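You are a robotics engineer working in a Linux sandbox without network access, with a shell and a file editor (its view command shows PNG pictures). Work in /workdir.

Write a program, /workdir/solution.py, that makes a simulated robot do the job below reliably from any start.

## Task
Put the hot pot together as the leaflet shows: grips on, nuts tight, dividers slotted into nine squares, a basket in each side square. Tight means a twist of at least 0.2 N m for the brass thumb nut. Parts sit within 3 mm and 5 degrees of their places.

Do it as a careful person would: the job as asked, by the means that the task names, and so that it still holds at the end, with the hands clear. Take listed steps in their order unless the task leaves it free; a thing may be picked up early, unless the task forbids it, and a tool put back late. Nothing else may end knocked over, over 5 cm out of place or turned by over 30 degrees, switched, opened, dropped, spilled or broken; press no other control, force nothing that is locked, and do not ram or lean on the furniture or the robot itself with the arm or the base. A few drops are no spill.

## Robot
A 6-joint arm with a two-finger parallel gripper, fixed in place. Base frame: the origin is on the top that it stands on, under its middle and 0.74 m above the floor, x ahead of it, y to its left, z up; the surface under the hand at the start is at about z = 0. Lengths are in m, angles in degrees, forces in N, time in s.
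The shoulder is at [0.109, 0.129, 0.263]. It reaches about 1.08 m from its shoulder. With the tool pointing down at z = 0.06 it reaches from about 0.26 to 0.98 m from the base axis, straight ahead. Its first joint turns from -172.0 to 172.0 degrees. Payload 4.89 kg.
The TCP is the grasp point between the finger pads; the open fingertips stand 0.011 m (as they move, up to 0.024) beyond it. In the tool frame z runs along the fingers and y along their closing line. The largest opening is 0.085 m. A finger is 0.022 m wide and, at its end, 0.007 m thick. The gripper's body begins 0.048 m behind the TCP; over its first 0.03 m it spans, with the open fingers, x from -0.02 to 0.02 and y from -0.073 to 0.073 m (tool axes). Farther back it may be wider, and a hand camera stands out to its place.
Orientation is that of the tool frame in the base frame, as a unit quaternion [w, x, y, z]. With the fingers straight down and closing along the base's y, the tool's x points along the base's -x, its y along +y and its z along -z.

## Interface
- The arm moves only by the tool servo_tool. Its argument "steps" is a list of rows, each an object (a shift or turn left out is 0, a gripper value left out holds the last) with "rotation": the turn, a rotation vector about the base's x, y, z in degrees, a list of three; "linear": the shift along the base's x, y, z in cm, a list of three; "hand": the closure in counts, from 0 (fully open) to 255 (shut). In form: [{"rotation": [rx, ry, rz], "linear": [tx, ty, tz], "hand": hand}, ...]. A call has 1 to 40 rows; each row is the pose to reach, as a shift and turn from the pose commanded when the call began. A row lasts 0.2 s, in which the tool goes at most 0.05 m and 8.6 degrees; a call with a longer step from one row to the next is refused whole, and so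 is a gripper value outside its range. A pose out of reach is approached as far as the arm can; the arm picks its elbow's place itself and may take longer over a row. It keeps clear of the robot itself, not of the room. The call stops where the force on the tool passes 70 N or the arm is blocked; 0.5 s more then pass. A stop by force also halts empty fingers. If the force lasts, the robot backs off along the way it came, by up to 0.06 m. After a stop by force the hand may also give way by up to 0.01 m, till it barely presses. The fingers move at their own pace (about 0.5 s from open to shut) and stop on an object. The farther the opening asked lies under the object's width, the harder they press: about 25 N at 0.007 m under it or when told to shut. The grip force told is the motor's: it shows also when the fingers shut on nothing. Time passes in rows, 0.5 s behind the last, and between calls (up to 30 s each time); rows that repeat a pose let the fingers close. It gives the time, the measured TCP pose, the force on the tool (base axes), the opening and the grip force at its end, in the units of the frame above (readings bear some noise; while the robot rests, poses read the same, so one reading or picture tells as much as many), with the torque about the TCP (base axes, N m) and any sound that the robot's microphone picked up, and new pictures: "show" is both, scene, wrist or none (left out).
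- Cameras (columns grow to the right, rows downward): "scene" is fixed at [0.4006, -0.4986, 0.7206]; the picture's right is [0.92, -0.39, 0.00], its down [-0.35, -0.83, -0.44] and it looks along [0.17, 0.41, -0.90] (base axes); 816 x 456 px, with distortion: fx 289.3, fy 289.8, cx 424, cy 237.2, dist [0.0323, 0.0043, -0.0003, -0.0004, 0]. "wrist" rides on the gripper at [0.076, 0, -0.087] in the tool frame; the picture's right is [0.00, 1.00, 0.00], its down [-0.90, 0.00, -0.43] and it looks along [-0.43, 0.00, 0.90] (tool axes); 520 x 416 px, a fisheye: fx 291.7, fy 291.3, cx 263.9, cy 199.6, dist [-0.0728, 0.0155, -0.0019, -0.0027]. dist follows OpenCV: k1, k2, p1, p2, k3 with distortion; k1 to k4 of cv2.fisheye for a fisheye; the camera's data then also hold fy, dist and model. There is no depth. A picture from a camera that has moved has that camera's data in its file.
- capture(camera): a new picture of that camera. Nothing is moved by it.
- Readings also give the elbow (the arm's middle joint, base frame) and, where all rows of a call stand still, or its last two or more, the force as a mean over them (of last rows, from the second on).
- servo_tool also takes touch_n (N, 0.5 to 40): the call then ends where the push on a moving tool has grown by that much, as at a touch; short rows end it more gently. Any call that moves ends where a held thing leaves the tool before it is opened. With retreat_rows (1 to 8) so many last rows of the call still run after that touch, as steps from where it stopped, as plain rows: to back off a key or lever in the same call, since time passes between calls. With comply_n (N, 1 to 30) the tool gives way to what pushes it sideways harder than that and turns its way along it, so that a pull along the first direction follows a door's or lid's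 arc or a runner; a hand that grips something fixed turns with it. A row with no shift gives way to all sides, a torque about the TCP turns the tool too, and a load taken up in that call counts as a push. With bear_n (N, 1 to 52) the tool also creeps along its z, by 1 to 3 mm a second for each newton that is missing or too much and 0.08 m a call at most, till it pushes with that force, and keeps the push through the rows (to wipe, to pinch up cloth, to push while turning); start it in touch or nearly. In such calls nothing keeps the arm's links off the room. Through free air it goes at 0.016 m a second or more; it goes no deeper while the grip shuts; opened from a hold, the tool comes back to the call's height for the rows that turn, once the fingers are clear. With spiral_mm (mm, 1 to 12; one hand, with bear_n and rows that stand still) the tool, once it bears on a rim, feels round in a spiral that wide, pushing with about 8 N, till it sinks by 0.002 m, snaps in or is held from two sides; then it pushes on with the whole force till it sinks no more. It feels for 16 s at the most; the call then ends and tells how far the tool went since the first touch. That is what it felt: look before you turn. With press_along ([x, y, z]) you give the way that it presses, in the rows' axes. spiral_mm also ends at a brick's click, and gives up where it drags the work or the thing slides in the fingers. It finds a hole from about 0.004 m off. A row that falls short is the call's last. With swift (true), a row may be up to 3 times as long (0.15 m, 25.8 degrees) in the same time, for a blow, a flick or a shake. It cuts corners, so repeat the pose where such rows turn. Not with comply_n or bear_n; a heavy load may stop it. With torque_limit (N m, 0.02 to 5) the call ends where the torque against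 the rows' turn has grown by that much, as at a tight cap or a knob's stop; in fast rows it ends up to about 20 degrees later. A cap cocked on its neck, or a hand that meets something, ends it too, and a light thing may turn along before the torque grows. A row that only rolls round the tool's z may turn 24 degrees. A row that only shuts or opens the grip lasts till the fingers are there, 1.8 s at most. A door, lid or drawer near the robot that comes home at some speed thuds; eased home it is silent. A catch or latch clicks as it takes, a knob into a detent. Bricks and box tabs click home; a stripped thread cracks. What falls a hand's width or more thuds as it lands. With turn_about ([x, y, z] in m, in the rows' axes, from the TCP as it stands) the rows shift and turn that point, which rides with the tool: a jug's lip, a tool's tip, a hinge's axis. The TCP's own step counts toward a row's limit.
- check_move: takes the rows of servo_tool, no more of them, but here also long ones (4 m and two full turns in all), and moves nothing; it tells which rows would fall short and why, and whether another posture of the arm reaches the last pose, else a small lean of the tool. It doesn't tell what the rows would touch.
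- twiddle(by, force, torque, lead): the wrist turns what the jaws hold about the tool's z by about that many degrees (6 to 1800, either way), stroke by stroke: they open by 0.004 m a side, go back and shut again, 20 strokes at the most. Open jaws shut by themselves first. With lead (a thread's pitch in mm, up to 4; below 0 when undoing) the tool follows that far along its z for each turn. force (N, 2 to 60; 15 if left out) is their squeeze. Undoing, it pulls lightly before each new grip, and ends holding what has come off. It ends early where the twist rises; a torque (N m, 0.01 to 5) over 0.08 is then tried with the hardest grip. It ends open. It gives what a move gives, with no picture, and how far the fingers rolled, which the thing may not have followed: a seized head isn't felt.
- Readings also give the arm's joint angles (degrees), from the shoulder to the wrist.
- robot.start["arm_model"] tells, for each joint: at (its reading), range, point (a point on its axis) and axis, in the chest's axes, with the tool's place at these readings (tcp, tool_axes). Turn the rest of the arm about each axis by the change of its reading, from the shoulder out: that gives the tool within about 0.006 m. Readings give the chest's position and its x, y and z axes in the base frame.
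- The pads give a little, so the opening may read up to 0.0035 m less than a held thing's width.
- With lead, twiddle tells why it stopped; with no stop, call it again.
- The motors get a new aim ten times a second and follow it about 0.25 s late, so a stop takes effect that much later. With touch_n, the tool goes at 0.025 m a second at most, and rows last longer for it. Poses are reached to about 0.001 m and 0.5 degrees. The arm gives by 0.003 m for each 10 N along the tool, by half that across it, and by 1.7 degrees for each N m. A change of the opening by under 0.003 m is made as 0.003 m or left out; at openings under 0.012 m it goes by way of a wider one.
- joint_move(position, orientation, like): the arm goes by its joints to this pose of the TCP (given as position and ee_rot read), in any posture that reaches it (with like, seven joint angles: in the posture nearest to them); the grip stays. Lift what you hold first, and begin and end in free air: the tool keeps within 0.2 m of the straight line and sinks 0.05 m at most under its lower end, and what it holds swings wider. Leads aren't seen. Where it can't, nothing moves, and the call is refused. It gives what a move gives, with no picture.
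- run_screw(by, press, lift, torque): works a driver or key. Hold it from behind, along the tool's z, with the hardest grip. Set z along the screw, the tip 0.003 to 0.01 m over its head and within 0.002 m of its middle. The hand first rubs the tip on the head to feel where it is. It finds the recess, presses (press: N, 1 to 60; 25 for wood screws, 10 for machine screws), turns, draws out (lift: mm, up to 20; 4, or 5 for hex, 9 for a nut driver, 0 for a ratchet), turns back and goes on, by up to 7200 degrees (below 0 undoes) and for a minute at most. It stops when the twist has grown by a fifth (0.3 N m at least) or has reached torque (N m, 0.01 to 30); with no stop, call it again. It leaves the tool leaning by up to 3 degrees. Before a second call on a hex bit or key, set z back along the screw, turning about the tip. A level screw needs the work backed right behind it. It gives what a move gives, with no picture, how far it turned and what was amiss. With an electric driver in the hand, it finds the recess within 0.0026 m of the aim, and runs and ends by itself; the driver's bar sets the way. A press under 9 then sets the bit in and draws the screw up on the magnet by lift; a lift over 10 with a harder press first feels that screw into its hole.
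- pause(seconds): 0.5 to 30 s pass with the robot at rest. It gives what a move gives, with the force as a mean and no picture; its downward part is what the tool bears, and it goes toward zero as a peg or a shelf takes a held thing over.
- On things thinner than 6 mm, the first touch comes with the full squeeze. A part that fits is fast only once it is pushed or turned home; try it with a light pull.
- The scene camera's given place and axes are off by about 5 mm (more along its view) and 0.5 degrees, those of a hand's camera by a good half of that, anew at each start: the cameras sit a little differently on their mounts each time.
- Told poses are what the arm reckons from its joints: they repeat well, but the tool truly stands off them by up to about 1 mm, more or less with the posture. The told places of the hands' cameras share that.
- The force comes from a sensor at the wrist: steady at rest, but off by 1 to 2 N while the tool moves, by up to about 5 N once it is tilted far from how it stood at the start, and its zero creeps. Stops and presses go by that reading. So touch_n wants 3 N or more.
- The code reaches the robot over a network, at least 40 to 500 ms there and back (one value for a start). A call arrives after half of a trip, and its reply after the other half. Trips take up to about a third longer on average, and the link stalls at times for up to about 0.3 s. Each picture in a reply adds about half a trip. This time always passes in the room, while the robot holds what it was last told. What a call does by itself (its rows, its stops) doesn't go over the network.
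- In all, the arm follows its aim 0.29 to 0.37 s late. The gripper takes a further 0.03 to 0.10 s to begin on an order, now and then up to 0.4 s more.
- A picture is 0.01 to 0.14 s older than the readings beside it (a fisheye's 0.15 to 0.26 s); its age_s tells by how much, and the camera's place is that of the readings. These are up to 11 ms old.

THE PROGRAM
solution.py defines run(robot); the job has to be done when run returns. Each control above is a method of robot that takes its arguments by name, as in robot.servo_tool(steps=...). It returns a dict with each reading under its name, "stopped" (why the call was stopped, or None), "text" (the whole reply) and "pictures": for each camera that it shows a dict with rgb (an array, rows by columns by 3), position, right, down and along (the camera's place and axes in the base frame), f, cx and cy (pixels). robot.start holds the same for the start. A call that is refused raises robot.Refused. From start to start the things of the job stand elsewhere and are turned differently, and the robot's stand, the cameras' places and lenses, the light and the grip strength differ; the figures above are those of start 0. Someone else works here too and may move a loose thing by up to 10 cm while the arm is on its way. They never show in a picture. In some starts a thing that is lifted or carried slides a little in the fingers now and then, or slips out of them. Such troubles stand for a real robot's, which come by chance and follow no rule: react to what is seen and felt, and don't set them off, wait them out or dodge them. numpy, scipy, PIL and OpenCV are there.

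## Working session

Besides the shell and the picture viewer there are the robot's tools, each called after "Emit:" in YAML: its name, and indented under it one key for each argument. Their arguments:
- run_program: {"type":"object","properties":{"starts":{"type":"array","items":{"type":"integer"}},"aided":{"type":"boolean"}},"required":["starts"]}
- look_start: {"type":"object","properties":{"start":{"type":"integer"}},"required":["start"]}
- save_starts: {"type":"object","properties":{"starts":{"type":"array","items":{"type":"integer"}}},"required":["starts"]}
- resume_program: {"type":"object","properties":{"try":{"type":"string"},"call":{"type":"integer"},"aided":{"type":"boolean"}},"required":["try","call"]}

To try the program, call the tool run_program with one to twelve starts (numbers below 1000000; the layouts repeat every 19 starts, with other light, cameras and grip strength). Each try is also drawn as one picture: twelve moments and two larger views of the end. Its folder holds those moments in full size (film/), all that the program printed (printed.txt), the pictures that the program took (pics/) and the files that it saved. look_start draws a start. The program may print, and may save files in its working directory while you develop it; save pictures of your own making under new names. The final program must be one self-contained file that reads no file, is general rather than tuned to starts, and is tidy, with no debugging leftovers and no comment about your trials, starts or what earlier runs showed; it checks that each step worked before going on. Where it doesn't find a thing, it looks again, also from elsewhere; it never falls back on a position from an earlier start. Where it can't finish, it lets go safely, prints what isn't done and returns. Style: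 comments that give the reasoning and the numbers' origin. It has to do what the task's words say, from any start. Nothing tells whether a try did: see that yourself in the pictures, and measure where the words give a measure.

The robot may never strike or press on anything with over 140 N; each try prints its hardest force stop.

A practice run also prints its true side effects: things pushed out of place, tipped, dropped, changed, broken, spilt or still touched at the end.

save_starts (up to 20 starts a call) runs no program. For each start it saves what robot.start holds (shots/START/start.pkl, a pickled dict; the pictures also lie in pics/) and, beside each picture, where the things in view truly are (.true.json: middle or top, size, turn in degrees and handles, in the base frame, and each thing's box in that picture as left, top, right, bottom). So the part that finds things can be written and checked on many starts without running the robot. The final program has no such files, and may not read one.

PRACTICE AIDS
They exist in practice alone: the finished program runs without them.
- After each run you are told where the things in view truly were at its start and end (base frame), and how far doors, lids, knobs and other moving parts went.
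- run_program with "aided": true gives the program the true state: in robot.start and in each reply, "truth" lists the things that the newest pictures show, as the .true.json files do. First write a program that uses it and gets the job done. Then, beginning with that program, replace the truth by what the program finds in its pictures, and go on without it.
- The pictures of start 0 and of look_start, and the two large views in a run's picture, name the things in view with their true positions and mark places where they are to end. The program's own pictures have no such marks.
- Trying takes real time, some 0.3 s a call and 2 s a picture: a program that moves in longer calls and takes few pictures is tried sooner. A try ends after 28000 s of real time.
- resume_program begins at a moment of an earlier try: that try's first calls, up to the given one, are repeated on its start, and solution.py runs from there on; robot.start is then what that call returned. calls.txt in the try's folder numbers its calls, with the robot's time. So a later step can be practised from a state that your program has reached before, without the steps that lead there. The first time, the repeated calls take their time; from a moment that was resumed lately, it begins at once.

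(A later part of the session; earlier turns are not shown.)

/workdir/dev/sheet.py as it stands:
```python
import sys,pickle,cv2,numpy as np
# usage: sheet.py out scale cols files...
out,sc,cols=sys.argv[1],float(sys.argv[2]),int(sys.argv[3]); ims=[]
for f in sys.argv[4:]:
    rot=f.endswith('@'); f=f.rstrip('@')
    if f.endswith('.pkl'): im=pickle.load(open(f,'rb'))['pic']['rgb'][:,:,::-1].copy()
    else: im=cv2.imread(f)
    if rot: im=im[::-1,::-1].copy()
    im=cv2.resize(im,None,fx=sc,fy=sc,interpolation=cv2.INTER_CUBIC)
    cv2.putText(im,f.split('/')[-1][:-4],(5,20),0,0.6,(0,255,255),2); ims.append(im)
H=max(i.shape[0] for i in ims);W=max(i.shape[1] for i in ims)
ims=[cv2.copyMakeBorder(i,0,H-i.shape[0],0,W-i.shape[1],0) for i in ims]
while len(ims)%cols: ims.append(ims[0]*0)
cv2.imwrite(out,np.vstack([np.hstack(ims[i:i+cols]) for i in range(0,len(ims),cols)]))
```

View /workdir/v/a.png

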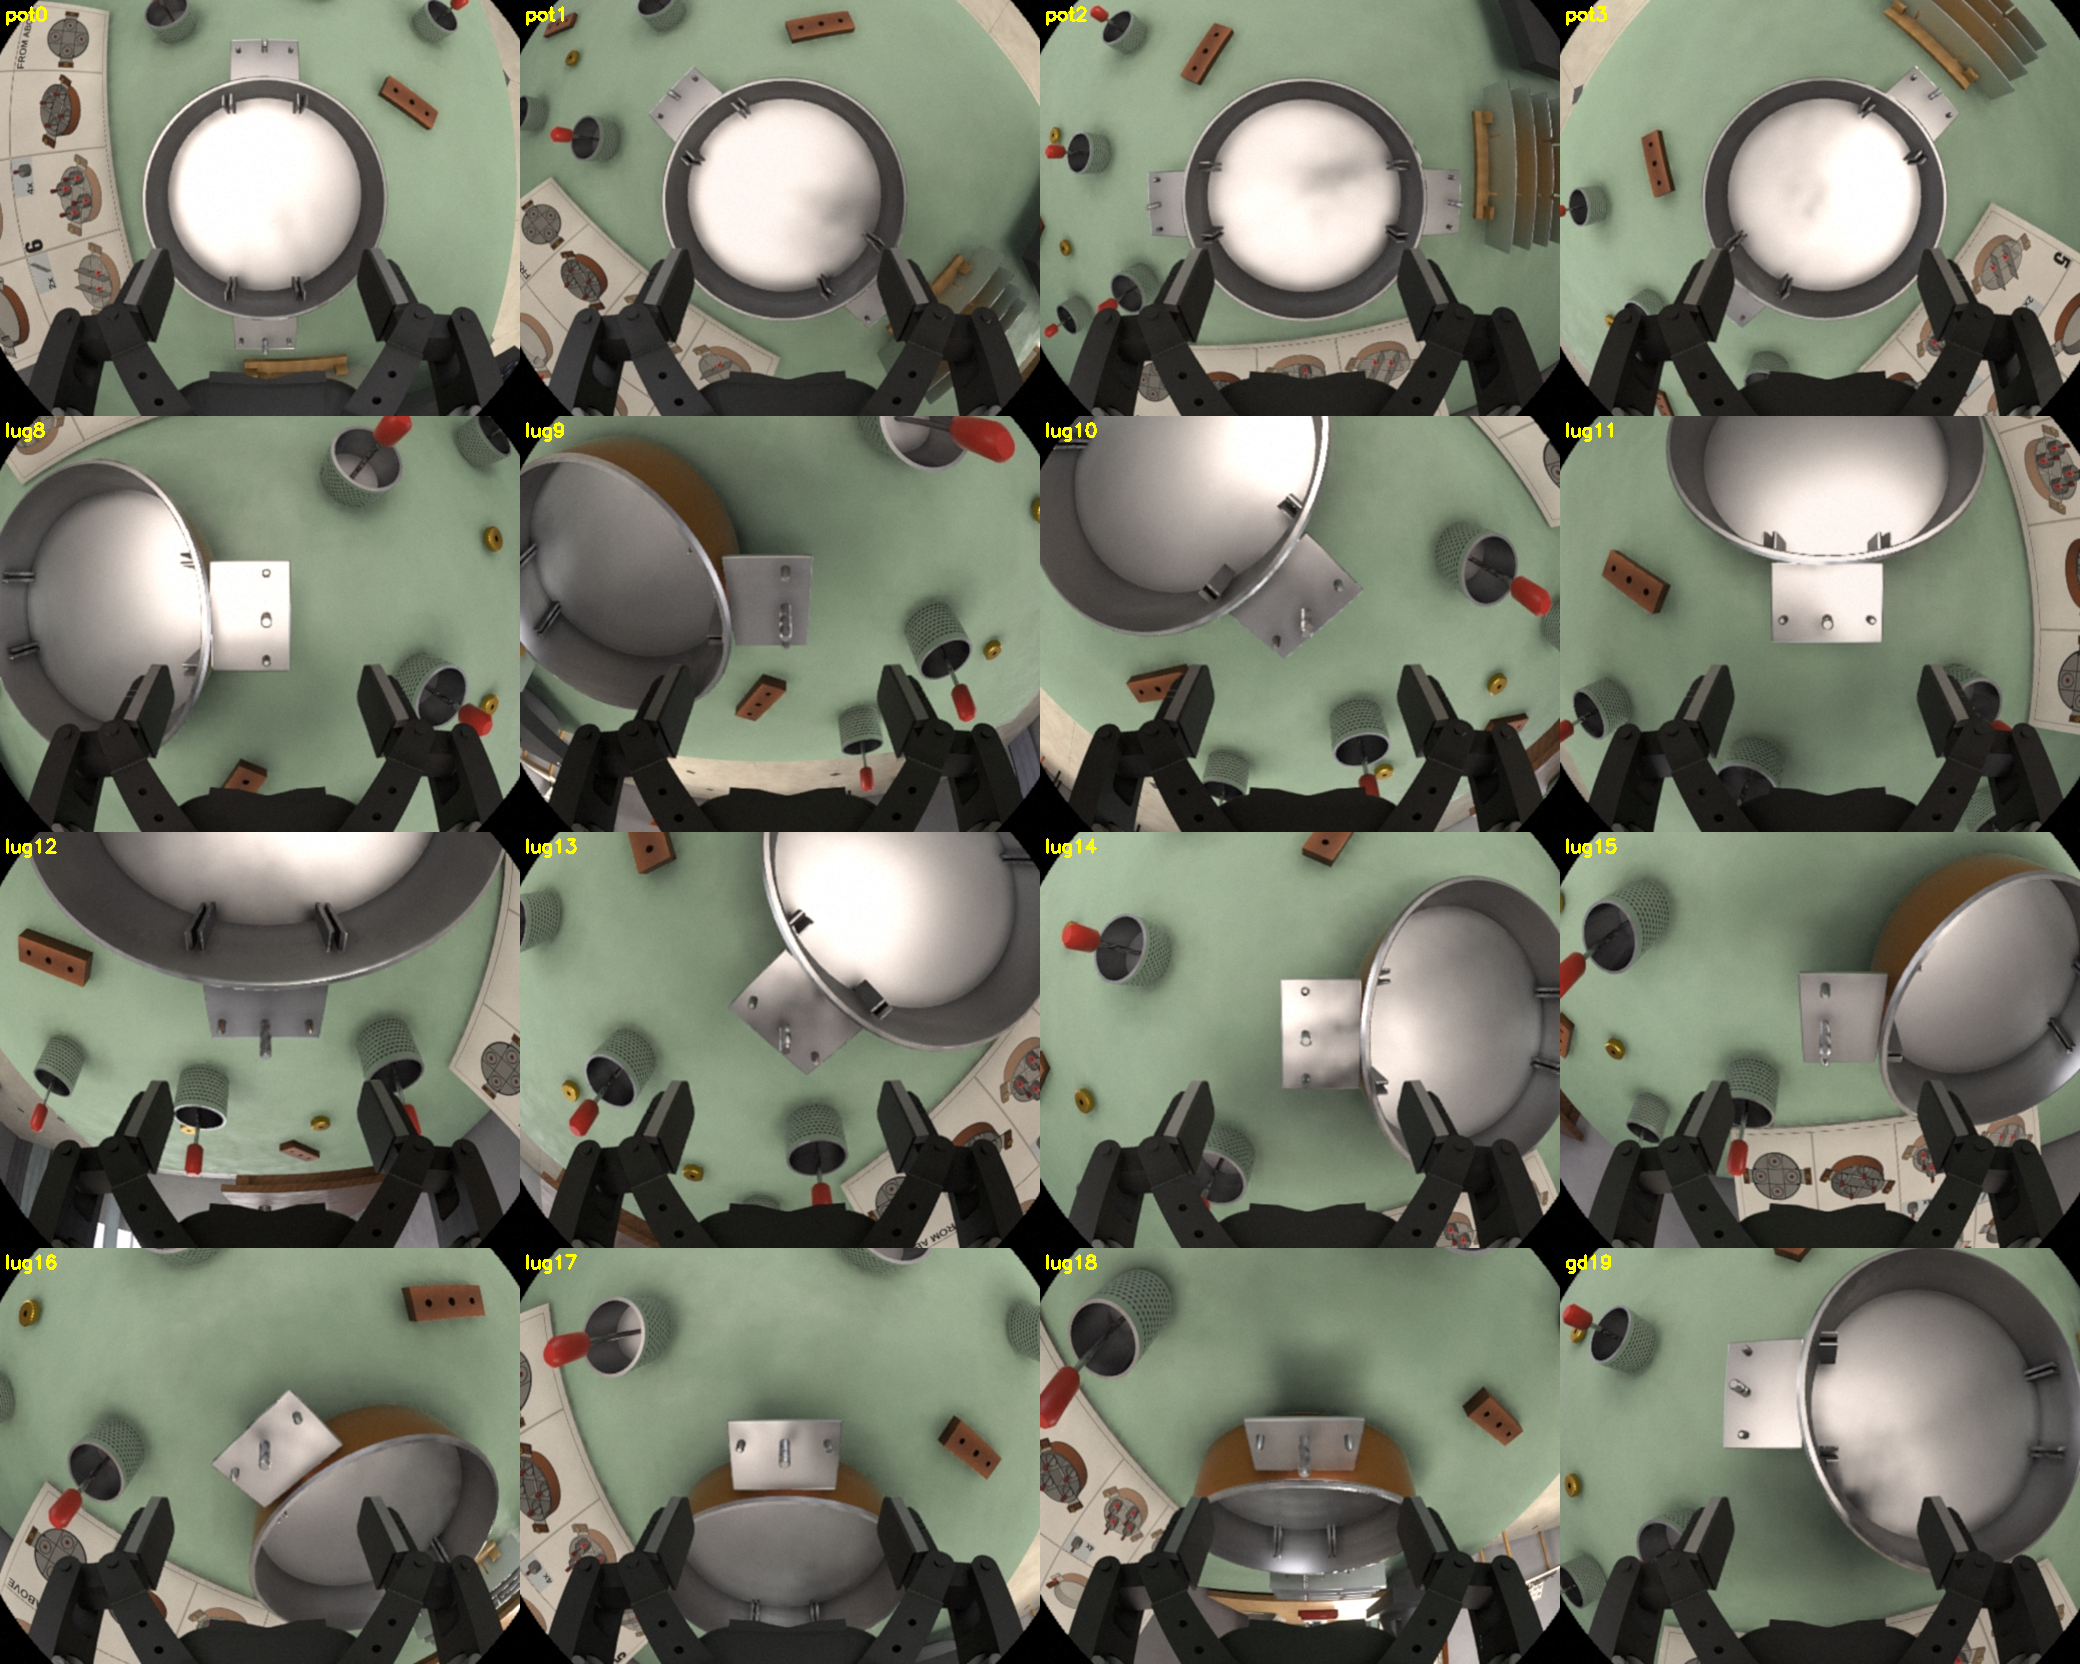

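View /workdir/v/b.png

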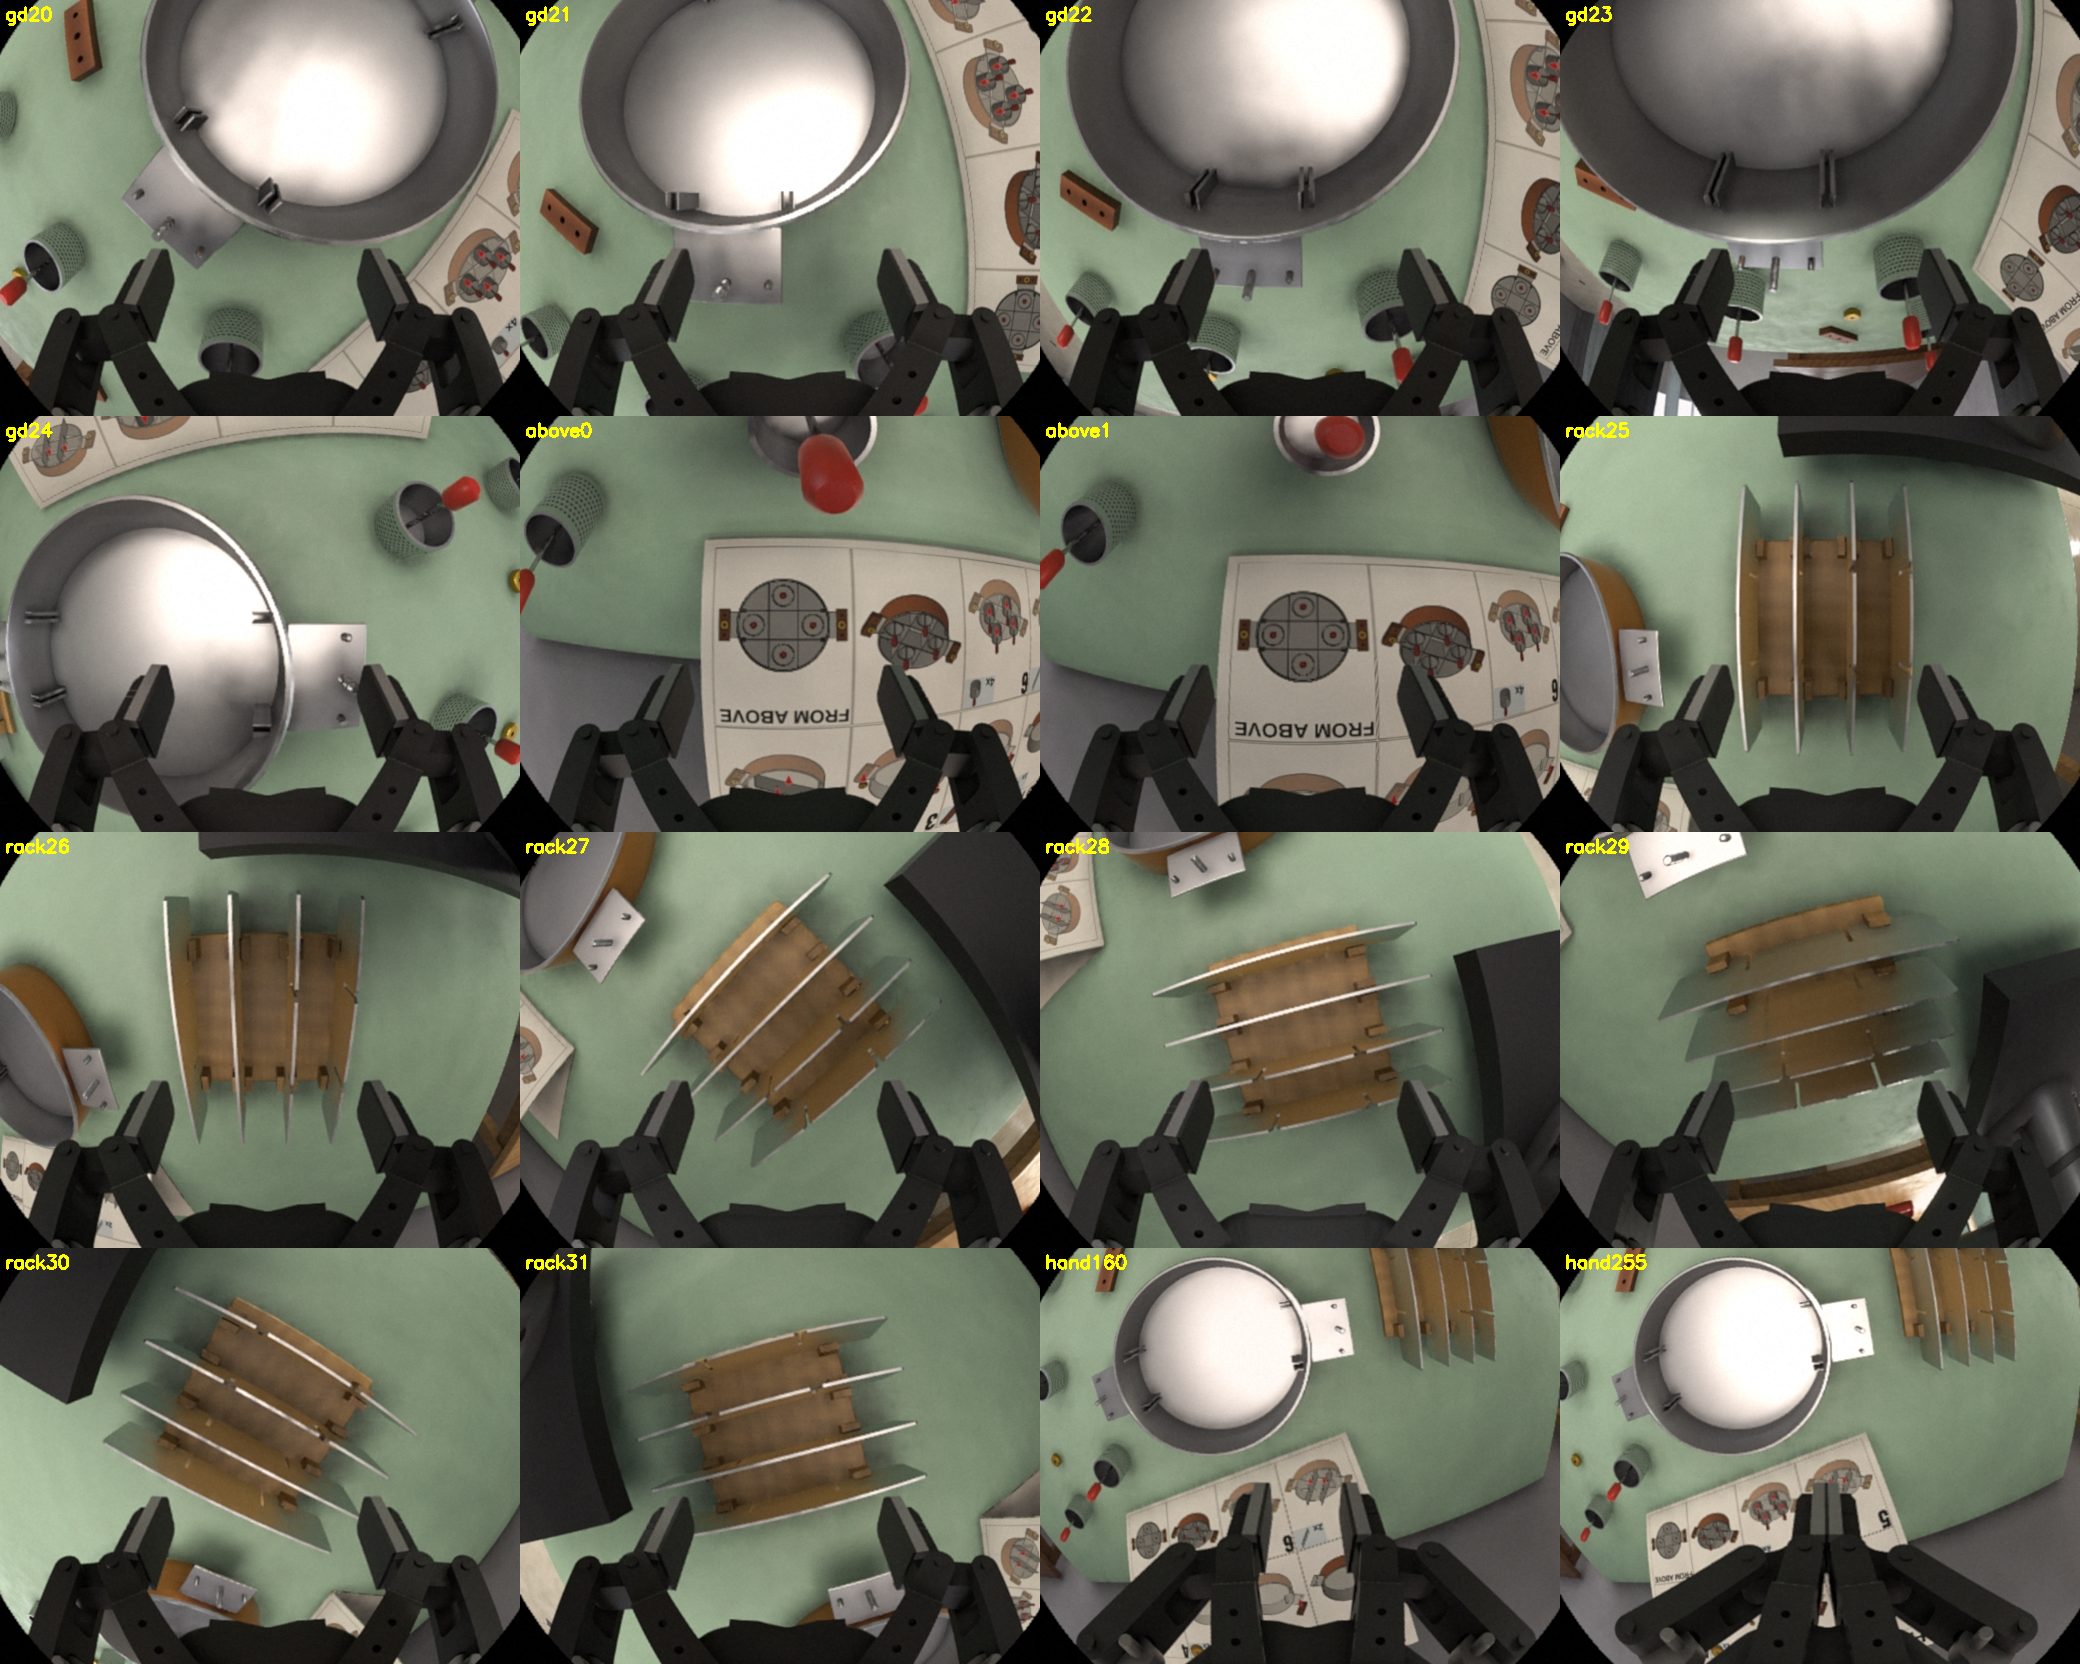

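```bash
cd /workdir; cat > dev/tools.py <<'EOF'
import pickle,cv2,numpy as np
def load(f):
    d=pickle.load(open(f,'rb')); return d['pic'],d['r']
def crop(rgb,x0,y0,x1,y1,s,interp=cv2.INTER_NEAREST):
    return cv2.resize(np.ascontiguousarray(rgb[y0:y1,x0:x1,::-1]),None,fx=s,fy=s,interpolation=interp)
EOF
python3 -c "
import sys; sys.path.insert(0,'dev')
from tools import *
R='runs/004_start3/'
p,r=load(R+'lug11.pkl'); print(r)
a=crop(p['rgb'],200,100,340,240,6)
g=p['rgb'].astype(float); g=np.clip((g[...,1]-(g[...,0]+g[...,2])/2)*5+60,0,255).astype(np.uint8)
b=crop(np.dstack([g]*3),200,100,340,240,6)
print(p['rgb'][215,205:220]); print(p['rgb'][215,316:330])
p,r=load(R+'gd23.pkl'); c=crop(p['rgb'],135,130,275,270,6,cv2.INTER_CUBIC)
p,r=load(R+'above0.pkl'); d=crop(p['rgb'],193,140,333,280,6,cv2.INTER_CUBIC)
cv2.imwrite('v/a.png',np.vstack([np.hstack([a,b]),np.hstack([c,d])]))
"
```

```text
{'stopped': None, 'text': 'taken', 'taken': ''}
[[115 131 108]
 [113 130 106]
 [114 129 105]
 [115 127 104]
 [115 129 106]
 [110 121 101]
 [103 110  93]
 [117 118 107]
 [137 133 125]
 [148 142 134]
 [150 142 136]
 [152 145 138]
 [151 145 138]
 [154 146 140]
 [153 146 139]]
[[243 230 223]
 [242 230 222]
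 [244 233 223]
 [245 234 226]
 [233 225 216]
 [187 182 172]
 [122 123 109]
 [111 118 101]
 [119 129 109]
 [121 132 111]
 [117 130 108]
 [119 131 109]
 [119 132 109]
 [118 133 109]]
```

View /workdir/v/a.png

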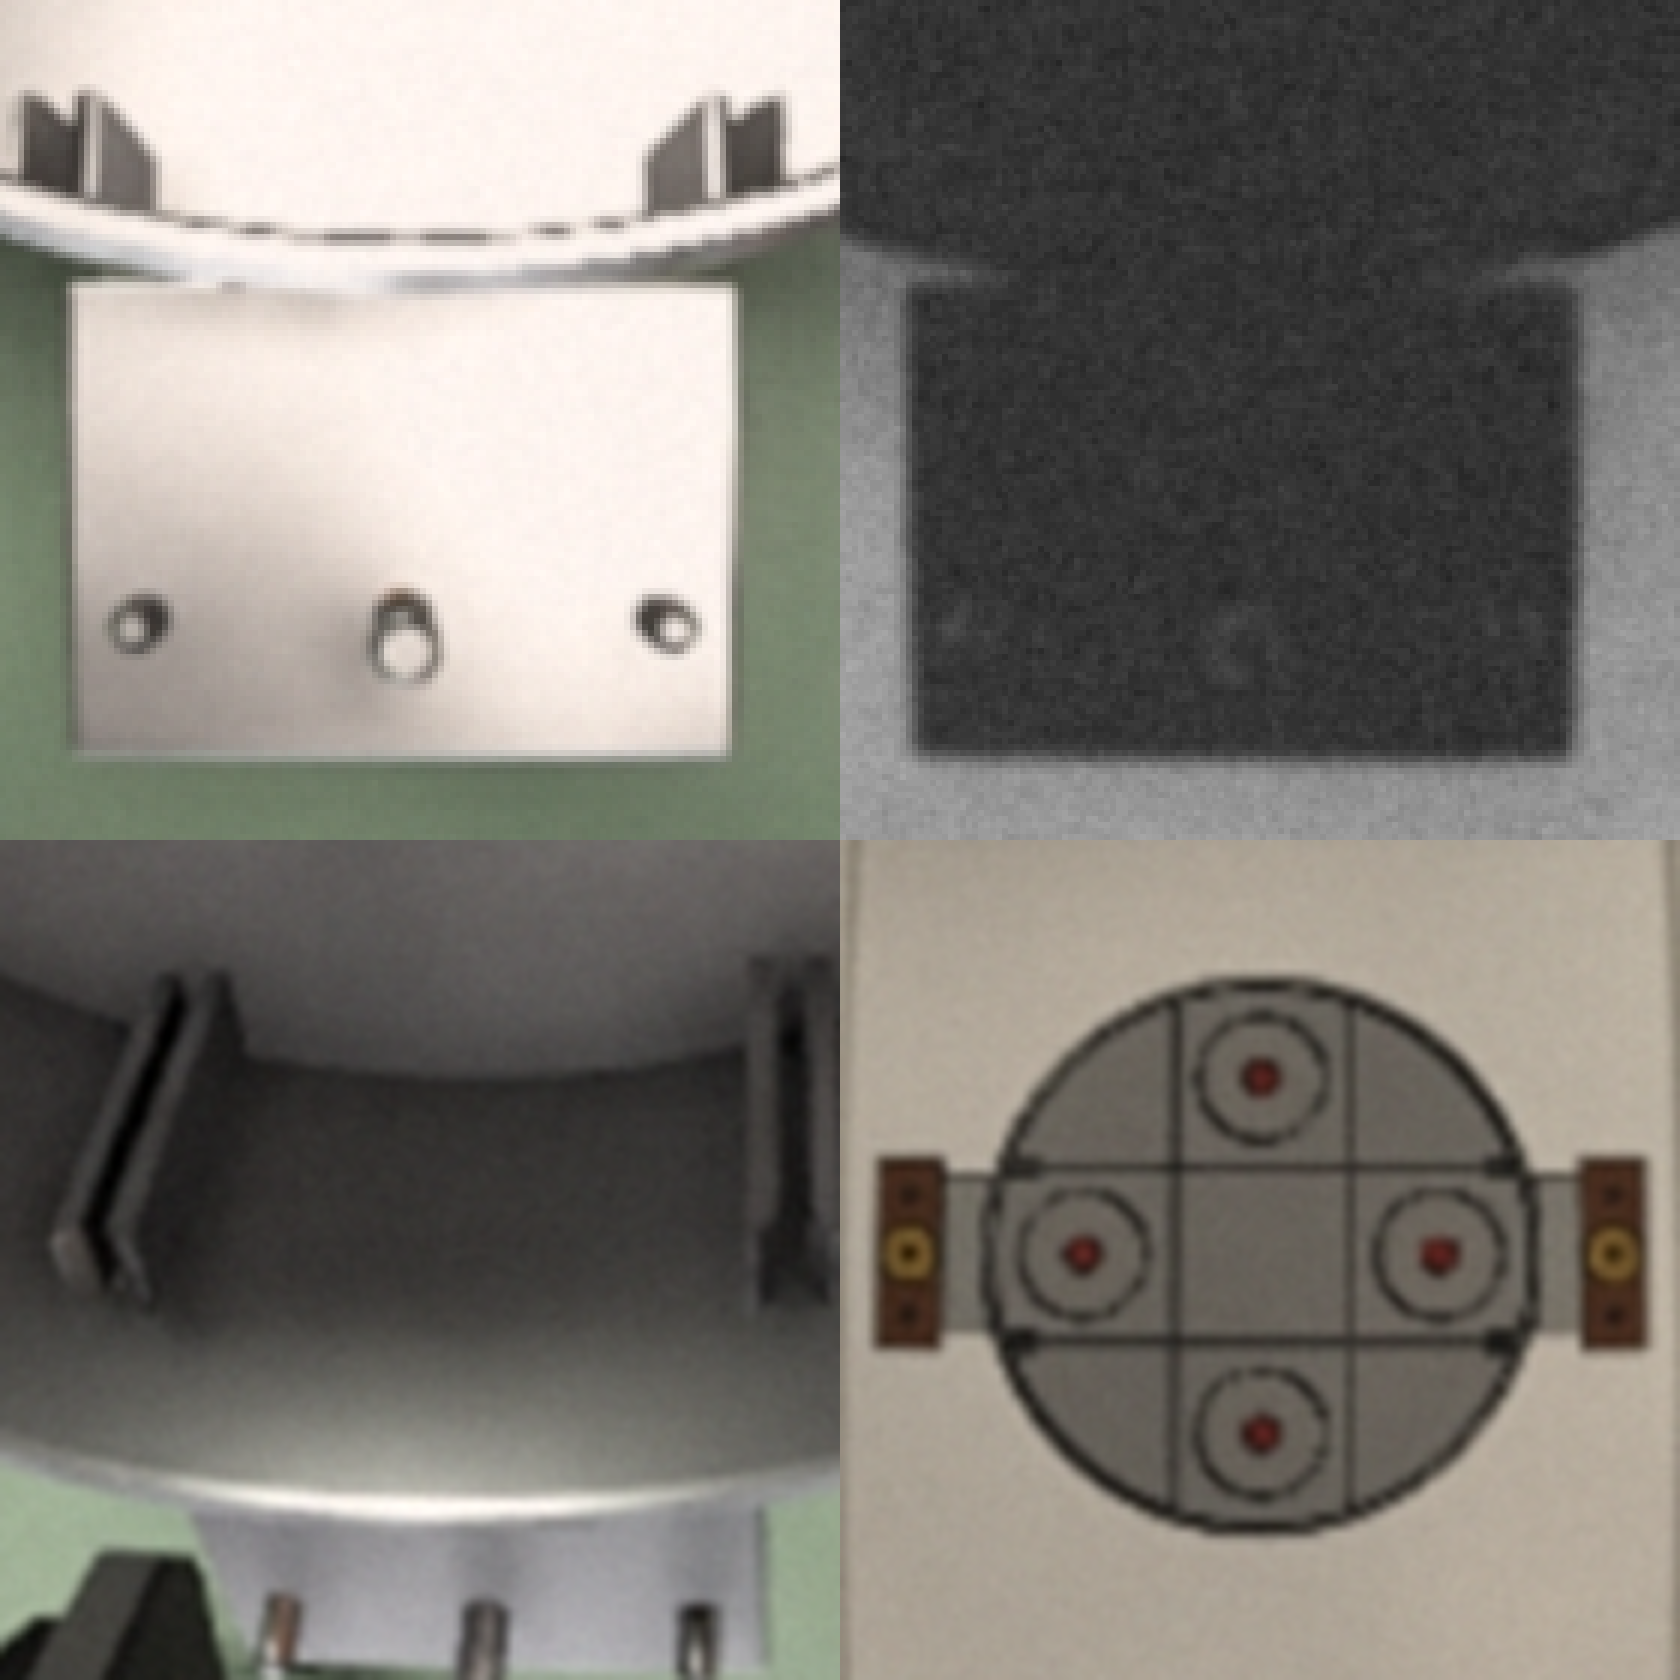

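```bash
cd /workdir; python3 dev/sheet.py v/a.png 0.75 5 $(for i in $(seq 0 18); do echo shots/$i/pics/000_wrist.png; done)
```

```text
(no output)
```

View /workdir/v/a.png

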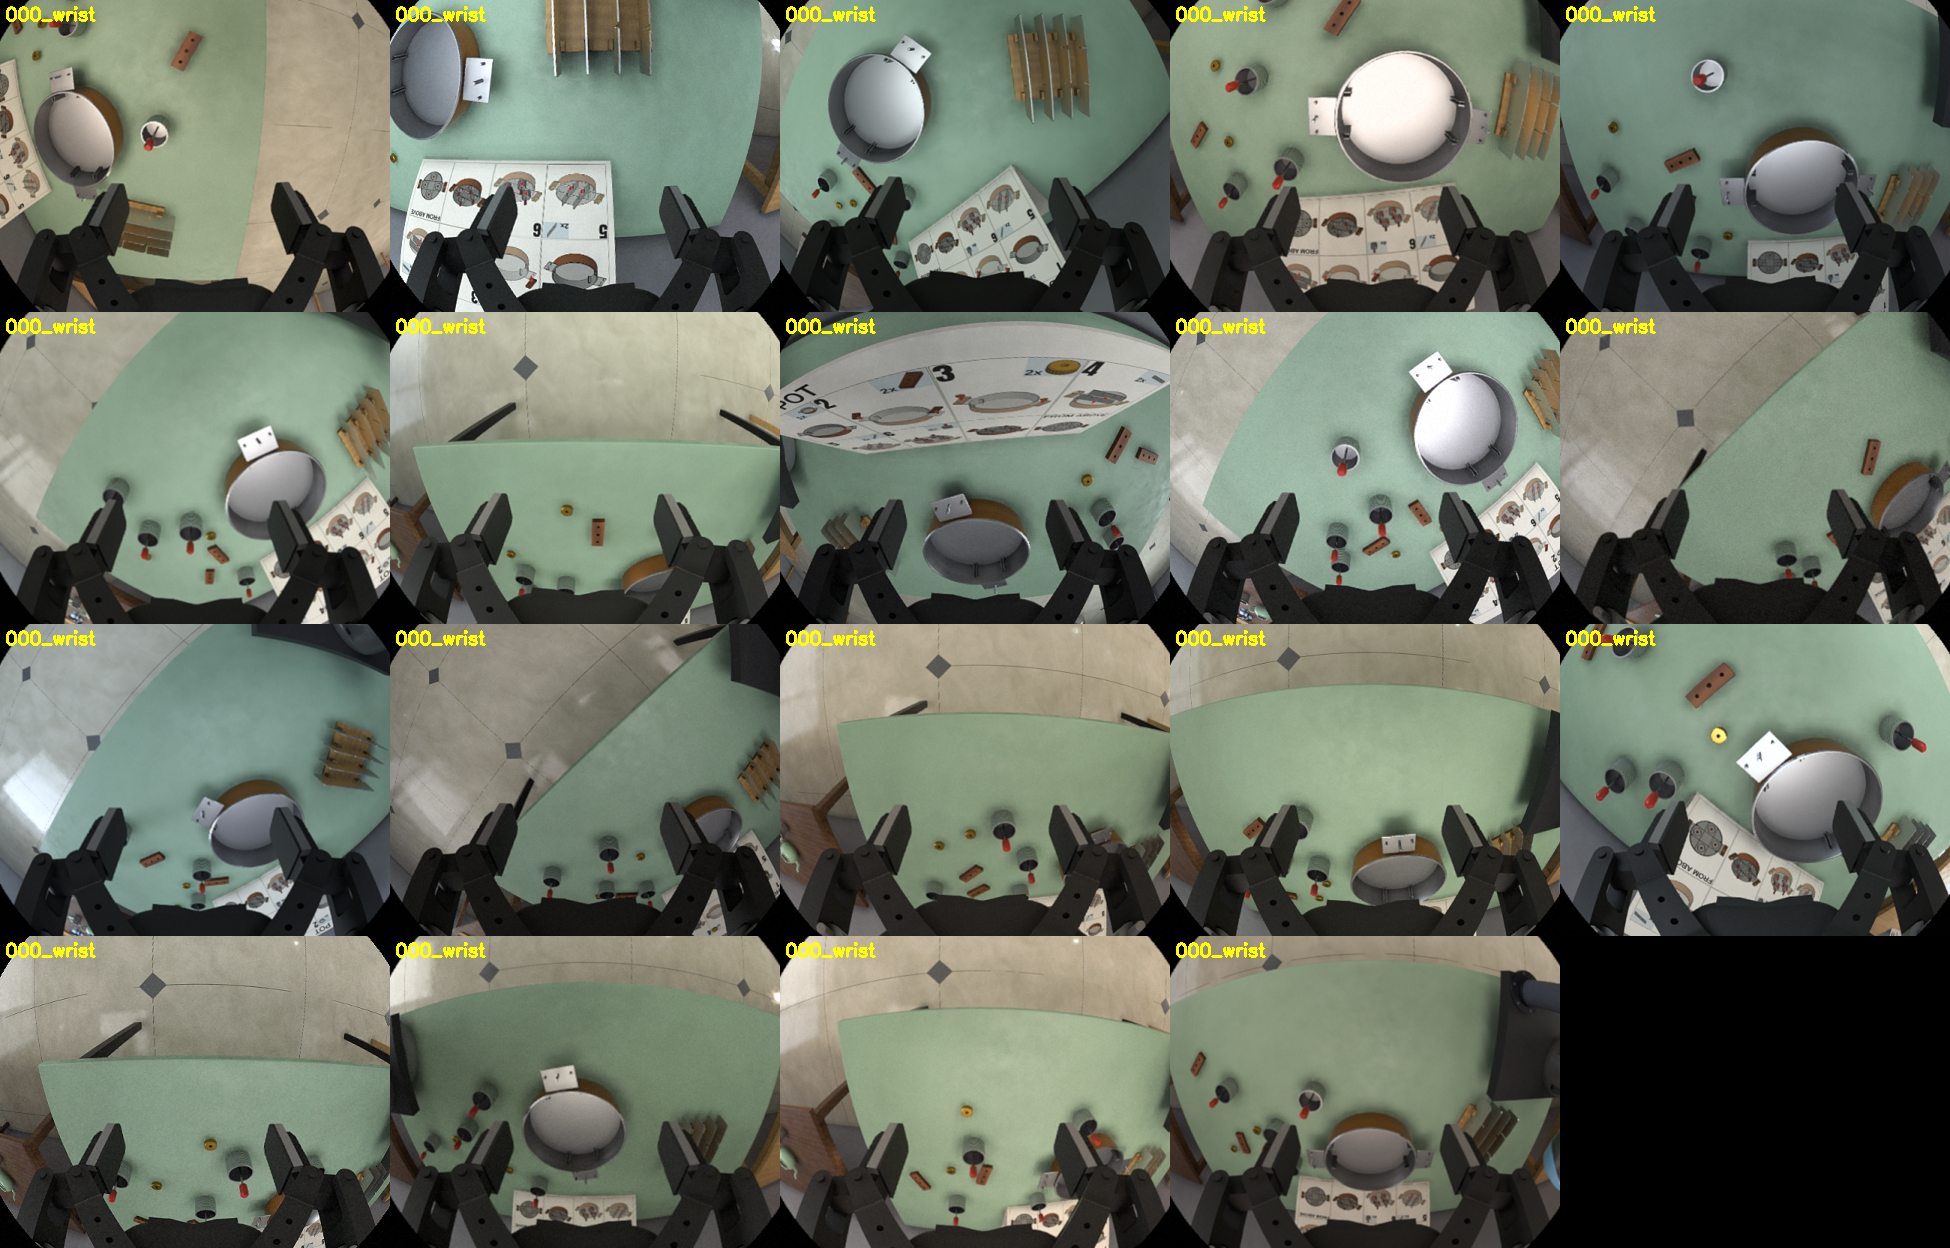

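```bash
cd /workdir; cat > dev/cam.py <<'EOF'
import math, numpy as np, cv2
from scipy.spatial.transform import Rotation as Rot
from scipy.optimize import least_squares
from scipy import ndimage as ndi
def Rz(d): return Rot.from_euler('z', d, degrees=True).as_matrix()
def unit(v): return v/np.linalg.norm(v,axis=-1,keepdims=True)
class View:
    def __init__(s,pic):
        s.raw=pic['rgb']; rgb=pic['rgb'].astype(np.float32)
        s.p0=np.array(pic['position'],float)
        u,_,vt=np.linalg.svd(np.array([pic['right'],pic['down'],pic['along']],float).T); s.R0=u@vt
        s.f=np.array([pic['f'],pic.get('fy',pic['f'])]); s.c=np.array([pic['cx'],pic['cy']]); s.k=np.array(pic['dist'],float); s.fish=pic['model']=='fisheye'
        s.mount(np.zeros(6))
        r,g,b=rgb[...,0],rgb[...,1],rgb[...,2]
        m=(g-(r+b)/2>0.09*g)&(g>r*1.03)&(g>50)
        t=np.median(rgb[m],axis=0); s.table=t
        s.rgb=rgb*(np.array([120,150,120])/t).astype(np.float32)
        s.green=s.rgb[...,1]-(s.rgb[...,0]+s.rgb[...,2])/2
    def mount(s,m):
        s.p=s.p0+s.R0@m[:3]; s.R=s.R0@Rot.from_rotvec(m[3:6]).as_matrix()
    def project(s,P):
        q=(np.asarray(P,float)-s.p)@s.R
        r=np.hypot(q[...,0],q[...,1])+1e-12; th=np.arctan2(r,q[...,2]); t2=th*th; k=s.k
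        d=th*(1+t2*(k[0]+t2*(k[1]+t2*(k[2]+t2*k[3]))))
        return q[...,:2]*(d/r)[...,None]*s.f+s.c
    def rays(s,uv):
        x=(np.asarray(uv,float)-s.c)/s.f; d=np.linalg.norm(x,axis=-1)+1e-12; th=d.copy(); k=s.k
        for _ in range(8):
            t2=th*th; th=d/(1+t2*(k[0]+t2*(k[1]+t2*(k[2]+t2*k[3]))))
        q=np.concatenate([x*(np.sin(th)/d)[...,None],np.cos(th)[...,None]],-1)
        return q@s.R.T
    def on_plane(s,uv,z):
        r=s.rays(uv); return s.p+r*((z-s.p[2])/r[...,2])[...,None]
def sample(img,uv):
    uv=np.asarray(uv,np.float32); sh=uv.shape[:-1]
    if img.ndim==2: return ndi.map_coordinates(img,[uv[...,1].ravel(),uv[...,0].ravel()],order=1,cval=np.nan).reshape(sh)
    return np.stack([sample(img[...,i],uv) for i in range(3)],-1)
EOF
cat > dev/fit1.py <<'EOF'
import sys,glob; sys.path.insert(0,'dev')
from cam import *; from tools import *
R='runs/004_start3/'
files=sorted(glob.glob(R+'pot*.pkl'))+sorted(glob.glob(R+'lug*.pkl'))+sorted(glob.glob(R+'gd*.pkl'))
views=[View(load(f)[0]) for f in files]
names='x y yaw Rm r h lx lw lz'.split()
P=np.array([0.303,-0.489,-93,0.1115,0.002,0.068,0.16,0.033,0.058]+[0]*6)
phi=np.radians(np.arange(0,360,2.))
def model(P,v):
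    x,y,yaw,Rm,r,h,lx,lw,lz=P[:9]; v.mount(P[9:15]); A=Rz(yaw); o=np.array([x,y,0])
    cam=(v.p-o)@A
    rad=np.stack([np.cos(phi),np.sin(phi),0*phi],1); T=np.stack([-np.sin(phi),np.cos(phi),0*phi],1)
    c=rad*Rm+[0,0,h]; n=unit(np.cross(T,c-cam)); n*=np.sign((n*rad).sum(1))[:,None]
    pts=[c+r*n]; tan=[T]; out=[n]; ok=[(rad@cam<Rm-0.01)]
    for s in (1,-1):
        t=np.linspace(-0.9,0.9,24)
        pts.append(np.stack([0*t+s*lx,t*lw,0*t+lz],1)); tan.append(np.tile([0,1.,0],(24,1))); out.append(np.tile([s*1.,0,0],(24,1))); ok.append(np.full(24,cam[0]*s<lx))
        for e in (1,-1):
            t=np.linspace(0.122,0.157,14)
            pts.append(np.stack([s*t,0*t+e*lw,0*t+lz],1)); tan.append(np.tile([1.,0,0],(14,1))); out.append(np.tile([0,e*1.,0],(14,1))); ok.append(np.full(14,cam[1]*e<lw))
    return np.vstack(pts)@A.T+o,np.vstack(tan)@A.T,np.vstack(out)@A.T,np.concatenate(ok)
def edges(v,X,T,O,ok,K):
    uv=v.project(X); t=unit(v.project(X+T*1e-4)-uv); n=np.stack([t[:,1],-t[:,0]],1)
    n*=np.sign(((v.project(X+O*1e-4)-uv)*n).sum(1))[:,None]
    s=np.arange(-K-4,K+4.01,0.5)
    g=np.mean([sample(v.green,uv[:,None]+n[:,None]*s[None,:,None]+t[:,None]*d) for d in(-1,0,1)],0)
    ok=ok&np.isfinite(g).all(1); g=np.nan_to_num(g)
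    w=np.r_[np.ones(6),0,-np.ones(6)]/6
    d=ndi.convolve1d(g,w,axis=1); d[:,:8]=-99; d[:,-8:]=-99
    i=d.argmax(1); rows=np.arange(len(i))[:,None]
    seg=g[rows,i[:,None]+np.arange(-8,9)]
    gi=seg[:,1:4].mean(1); go=seg[:,-4:-1].mean(1)
    fr=(seg[:,4:-4]-gi[:,None])/(go-gi+1e-9)[:,None]
    pos=s[i]+(4.5-fr.sum(1))*0.5
    ok&=(go>16)&(gi<0.55*go)&(gi>-8)&(abs(pos-s[i])<1)
    return uv+n*pos[:,None],n,ok
for K in (14,8,4,3,2):
    obs=[]
    for v in views:
        X,T,O,ok=model(P,v); e,n,ok=edges(v,X,T,O,ok,K)
        ok&=~((e[:,1]>240)&(abs(e[:,0]-262)>80)|(e[:,1]>365))
        obs.append((e,n,ok))
    def res(P):
        return np.concatenate([((v.project(model(P,v)[0])-e)*n).sum(1)[ok] for v,(e,n,ok) in zip(views,obs)])
    sol=least_squares(res,P,loss='cauchy',f_scale=max(0.3,K/6),x_scale=[1e-3,1e-3,.3]+[1e-3]*9+[3e-3]*3); P=sol.x
    r=res(P); print(K,len(r),np.median(abs(r))*1.48,dict(zip(names,np.round(P[:9],5).tolist())),np.round(P[9:12]*1e3,2),np.round(np.degrees(P[12:]),3))
np.save('dev/fit1.npy',P)
for f,v,(e,n,ok) in zip(files,views,obs):
    def rs(d):
        Q=P.copy(); Q[:3]+=d[:3]; Q[5]+=d[3]; Q[8]+=d[3]
        return ((v.project(model(Q,v)[0])-e)*n).sum(1)[ok]
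    s=least_squares(rs,np.zeros(4),loss='cauchy',f_scale=.3,x_scale=[1e-3,1e-3,.3,1e-3])
    print(f[-9:],ok.sum(),np.round(s.x*[1e3,1e3,1,1e3],2),round(np.median(abs(rs(np.zeros(4))))*1.48,3),round(np.median(abs(rs(s.x)))*1.48,3), v.table)
EOF
python3 dev/fit1.py
```

```text
14 2802 0.5626254305288481 {'x': 0.30328, 'y': -0.49025, 'yaw': -92.79825, 'Rm': 0.1093, 'r': 0.00577, 'h': 0.06528, 'lx': 0.15973, 'lw': 0.03302, 'lz': 0.05706} [-0.41 -2.76 -1.64] [-0.15  -0.054 -0.078]
8 2829 0.4656835377741999 {'x': 0.30346, 'y': -0.49019, 'yaw': -92.85106, 'Rm': 0.10962, 'r': 0.00577, 'h': 0.06508, 'lx': 0.15978, 'lw': 0.03307, 'lz': 0.05712} [-0.48 -2.86 -1.79] [-0.196 -0.039 -0.006]
4 2838 0.45965471457726187 {'x': 0.30355, 'y': -0.49014, 'yaw': -92.86752, 'Rm': 0.10938, 'r': 0.00633, 'h': 0.06463, 'lx': 0.15983, 'lw': 0.03309, 'lz': 0.0572} [-0.61 -2.88 -1.95] [-0.215 -0.008  0.026]
3 2825 0.4987342391992016 {'x': 0.30356, 'y': -0.49013, 'yaw': -92.86704, 'Rm': 0.10946, 'r': 0.00629, 'h': 0.06462, 'lx': 0.15984, 'lw': 0.03308, 'lz': 0.05723} [-0.66 -2.9  -2.  ] [-0.22   0.002  0.033]
2 2738 0.46835562451226664 {'x': 0.30359, 'y': -0.49013, 'yaw': -92.86974, 'Rm': 0.10944, 'r': 0.00637, 'h': 0.06452, 'lx': 0.15984, 'lw': 0.03307, 'lz': 0.05726} [-0.7  -2.92 -2.03] [-0.226  0.012  0.042]
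/pot0.pkl 197 [-0.32  0.02 -0.07  0.02] 0.539 0.318 [148. 164. 137.]
/pot1.pkl 189 [ 0.17 -0.31  0.06 -0.49] 0.545 0.293 [133. 148. 123.]
/pot2.pkl 220 [ 0.13  0.08  0.09 -0.02] 0.369 0.319 [135. 151. 125.]
/pot3.pkl 192 [-0.4  -0.07  0.02 -0.13] 0.632 0.393 [143. 159. 132.]
/pot4.pkl 219 [-0.13 -0.25  0.05 -0.  ] 0.494 0.354 [137. 154. 127.]
/pot5.pkl 157 [-0.15  0.05  0.06 -0.16] 0.266 0.207 [130. 145. 120.]
/pot6.pkl 190 [ 0.13  0.29  0.03 -0.05] 0.404 0.245 [130. 146. 121.]
/pot7.pkl 146 [-0.11 -0.19  0.05 -0.11] 0.198 0.236 [148. 165. 138.]
lug10.pkl 80 [-0.13 -0.05 -0.06 -0.18] 0.141 0.12 [136. 152. 127.]
lug11.pkl 79 [ 0.45 -0.08 -0.16  0.1 ] 0.674 0.209 [118. 133. 110.]
lug12.pkl 110 [-0.97 -0.11 -0.11 -0.71] 1.846 0.249 [141. 157. 131.]
lug13.pkl 64 [ 0.43 -0.01 -0.31  0.36] 0.534 0.215 [131. 148. 122.]
lug14.pkl 61 [ 0.45 -0.57 -0.28  0.47] 0.278 0.225 [145. 162. 135.]
lug15.pkl 48 [ 0.39  0.   -0.09 -0.44] 0.253 0.195 [131. 148. 121.]
lug16.pkl 34 [-0.11  0.5  -0.17  0.88] 0.442 0.168 [135. 151. 125.]
lug17.pkl 13 [ -2.75 -67.73  -0.24   8.94] 0.113 0.159 [138. 154. 127.]
lug18.pkl 19 [ -7.88 -21.26   1.62   6.35] 0.116 0.048 [125. 142. 117.]
/lug8.pkl 60 [-0.11 -0.11 -0.17 -0.35] 0.55 0.295 [133. 148. 123.]
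/lug9.pkl 51 [-0.51  0.38  0.06 -0.35] 0.786 0.163 [127. 143. 118.]
/gd19.pkl 97 [ 0.04 -0.12 -0.02  0.04] 0.142 0.151 [130. 146. 121.]
/gd20.pkl 124 [-0.19  0.44 -0.19 -0.04] 0.843 0.431 [134. 151. 124.]
/gd21.pkl 107 [ 0.24 -0.05  0.32  0.01] 0.374 0.247 [128. 144. 119.]
/gd22.pkl 113 [0.19 0.32 0.19 0.27] 0.313 0.279 [132. 148. 123.]
/gd23.pkl 83 [ 0.16  0.3  -0.74  0.28] 0.502 0.241 [135. 150. 126.]
/gd24.pkl 85 [ 0.42 -0.13 -0.17 -0.32] 0.446 0.246 [134. 149. 124.]
```

```bash
cd /workdir; python3 -c "import matplotlib; print(matplotlib.__version__)"; cat >> dev/fit1.py <<'EOF'
ims=[]
for i in (0,2,4,6,8,10,12,22):
    v=views[i]; e,n,ok=obs[i]; uv=v.project(model(P,v)[0]); r=((e-uv)*n).sum(1)
    im=cv2.resize(v.raw[:,:,::-1],None,fx=2,fy=2,interpolation=cv2.INTER_CUBIC)
    for a,b,c in zip(uv[ok],n[ok],r[ok]):
        cv2.line(im,tuple(((a+.25)*2).round().astype(int).tolist()),tuple(((a+.25+b*c*20)*2).round().astype(int).tolist()),(0,0,255) if c>0 else (255,0,0),1)
    ims.append(im[:700])
cv2.imwrite('v/a.png',np.vstack([np.hstack(ims[i:i+2]) for i in (0,2,4)]))
EOF
python3 dev/fit1.py >/dev/null
```

```text
Traceback (most recent call last):
  File "<string>", line 1, in <module>
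    import matplotlib; print(matplotlib.__version__)
    ^^^^^^^^^^^^^^^^^
ModuleNotFoundError: No module named 'matplotlib'
```

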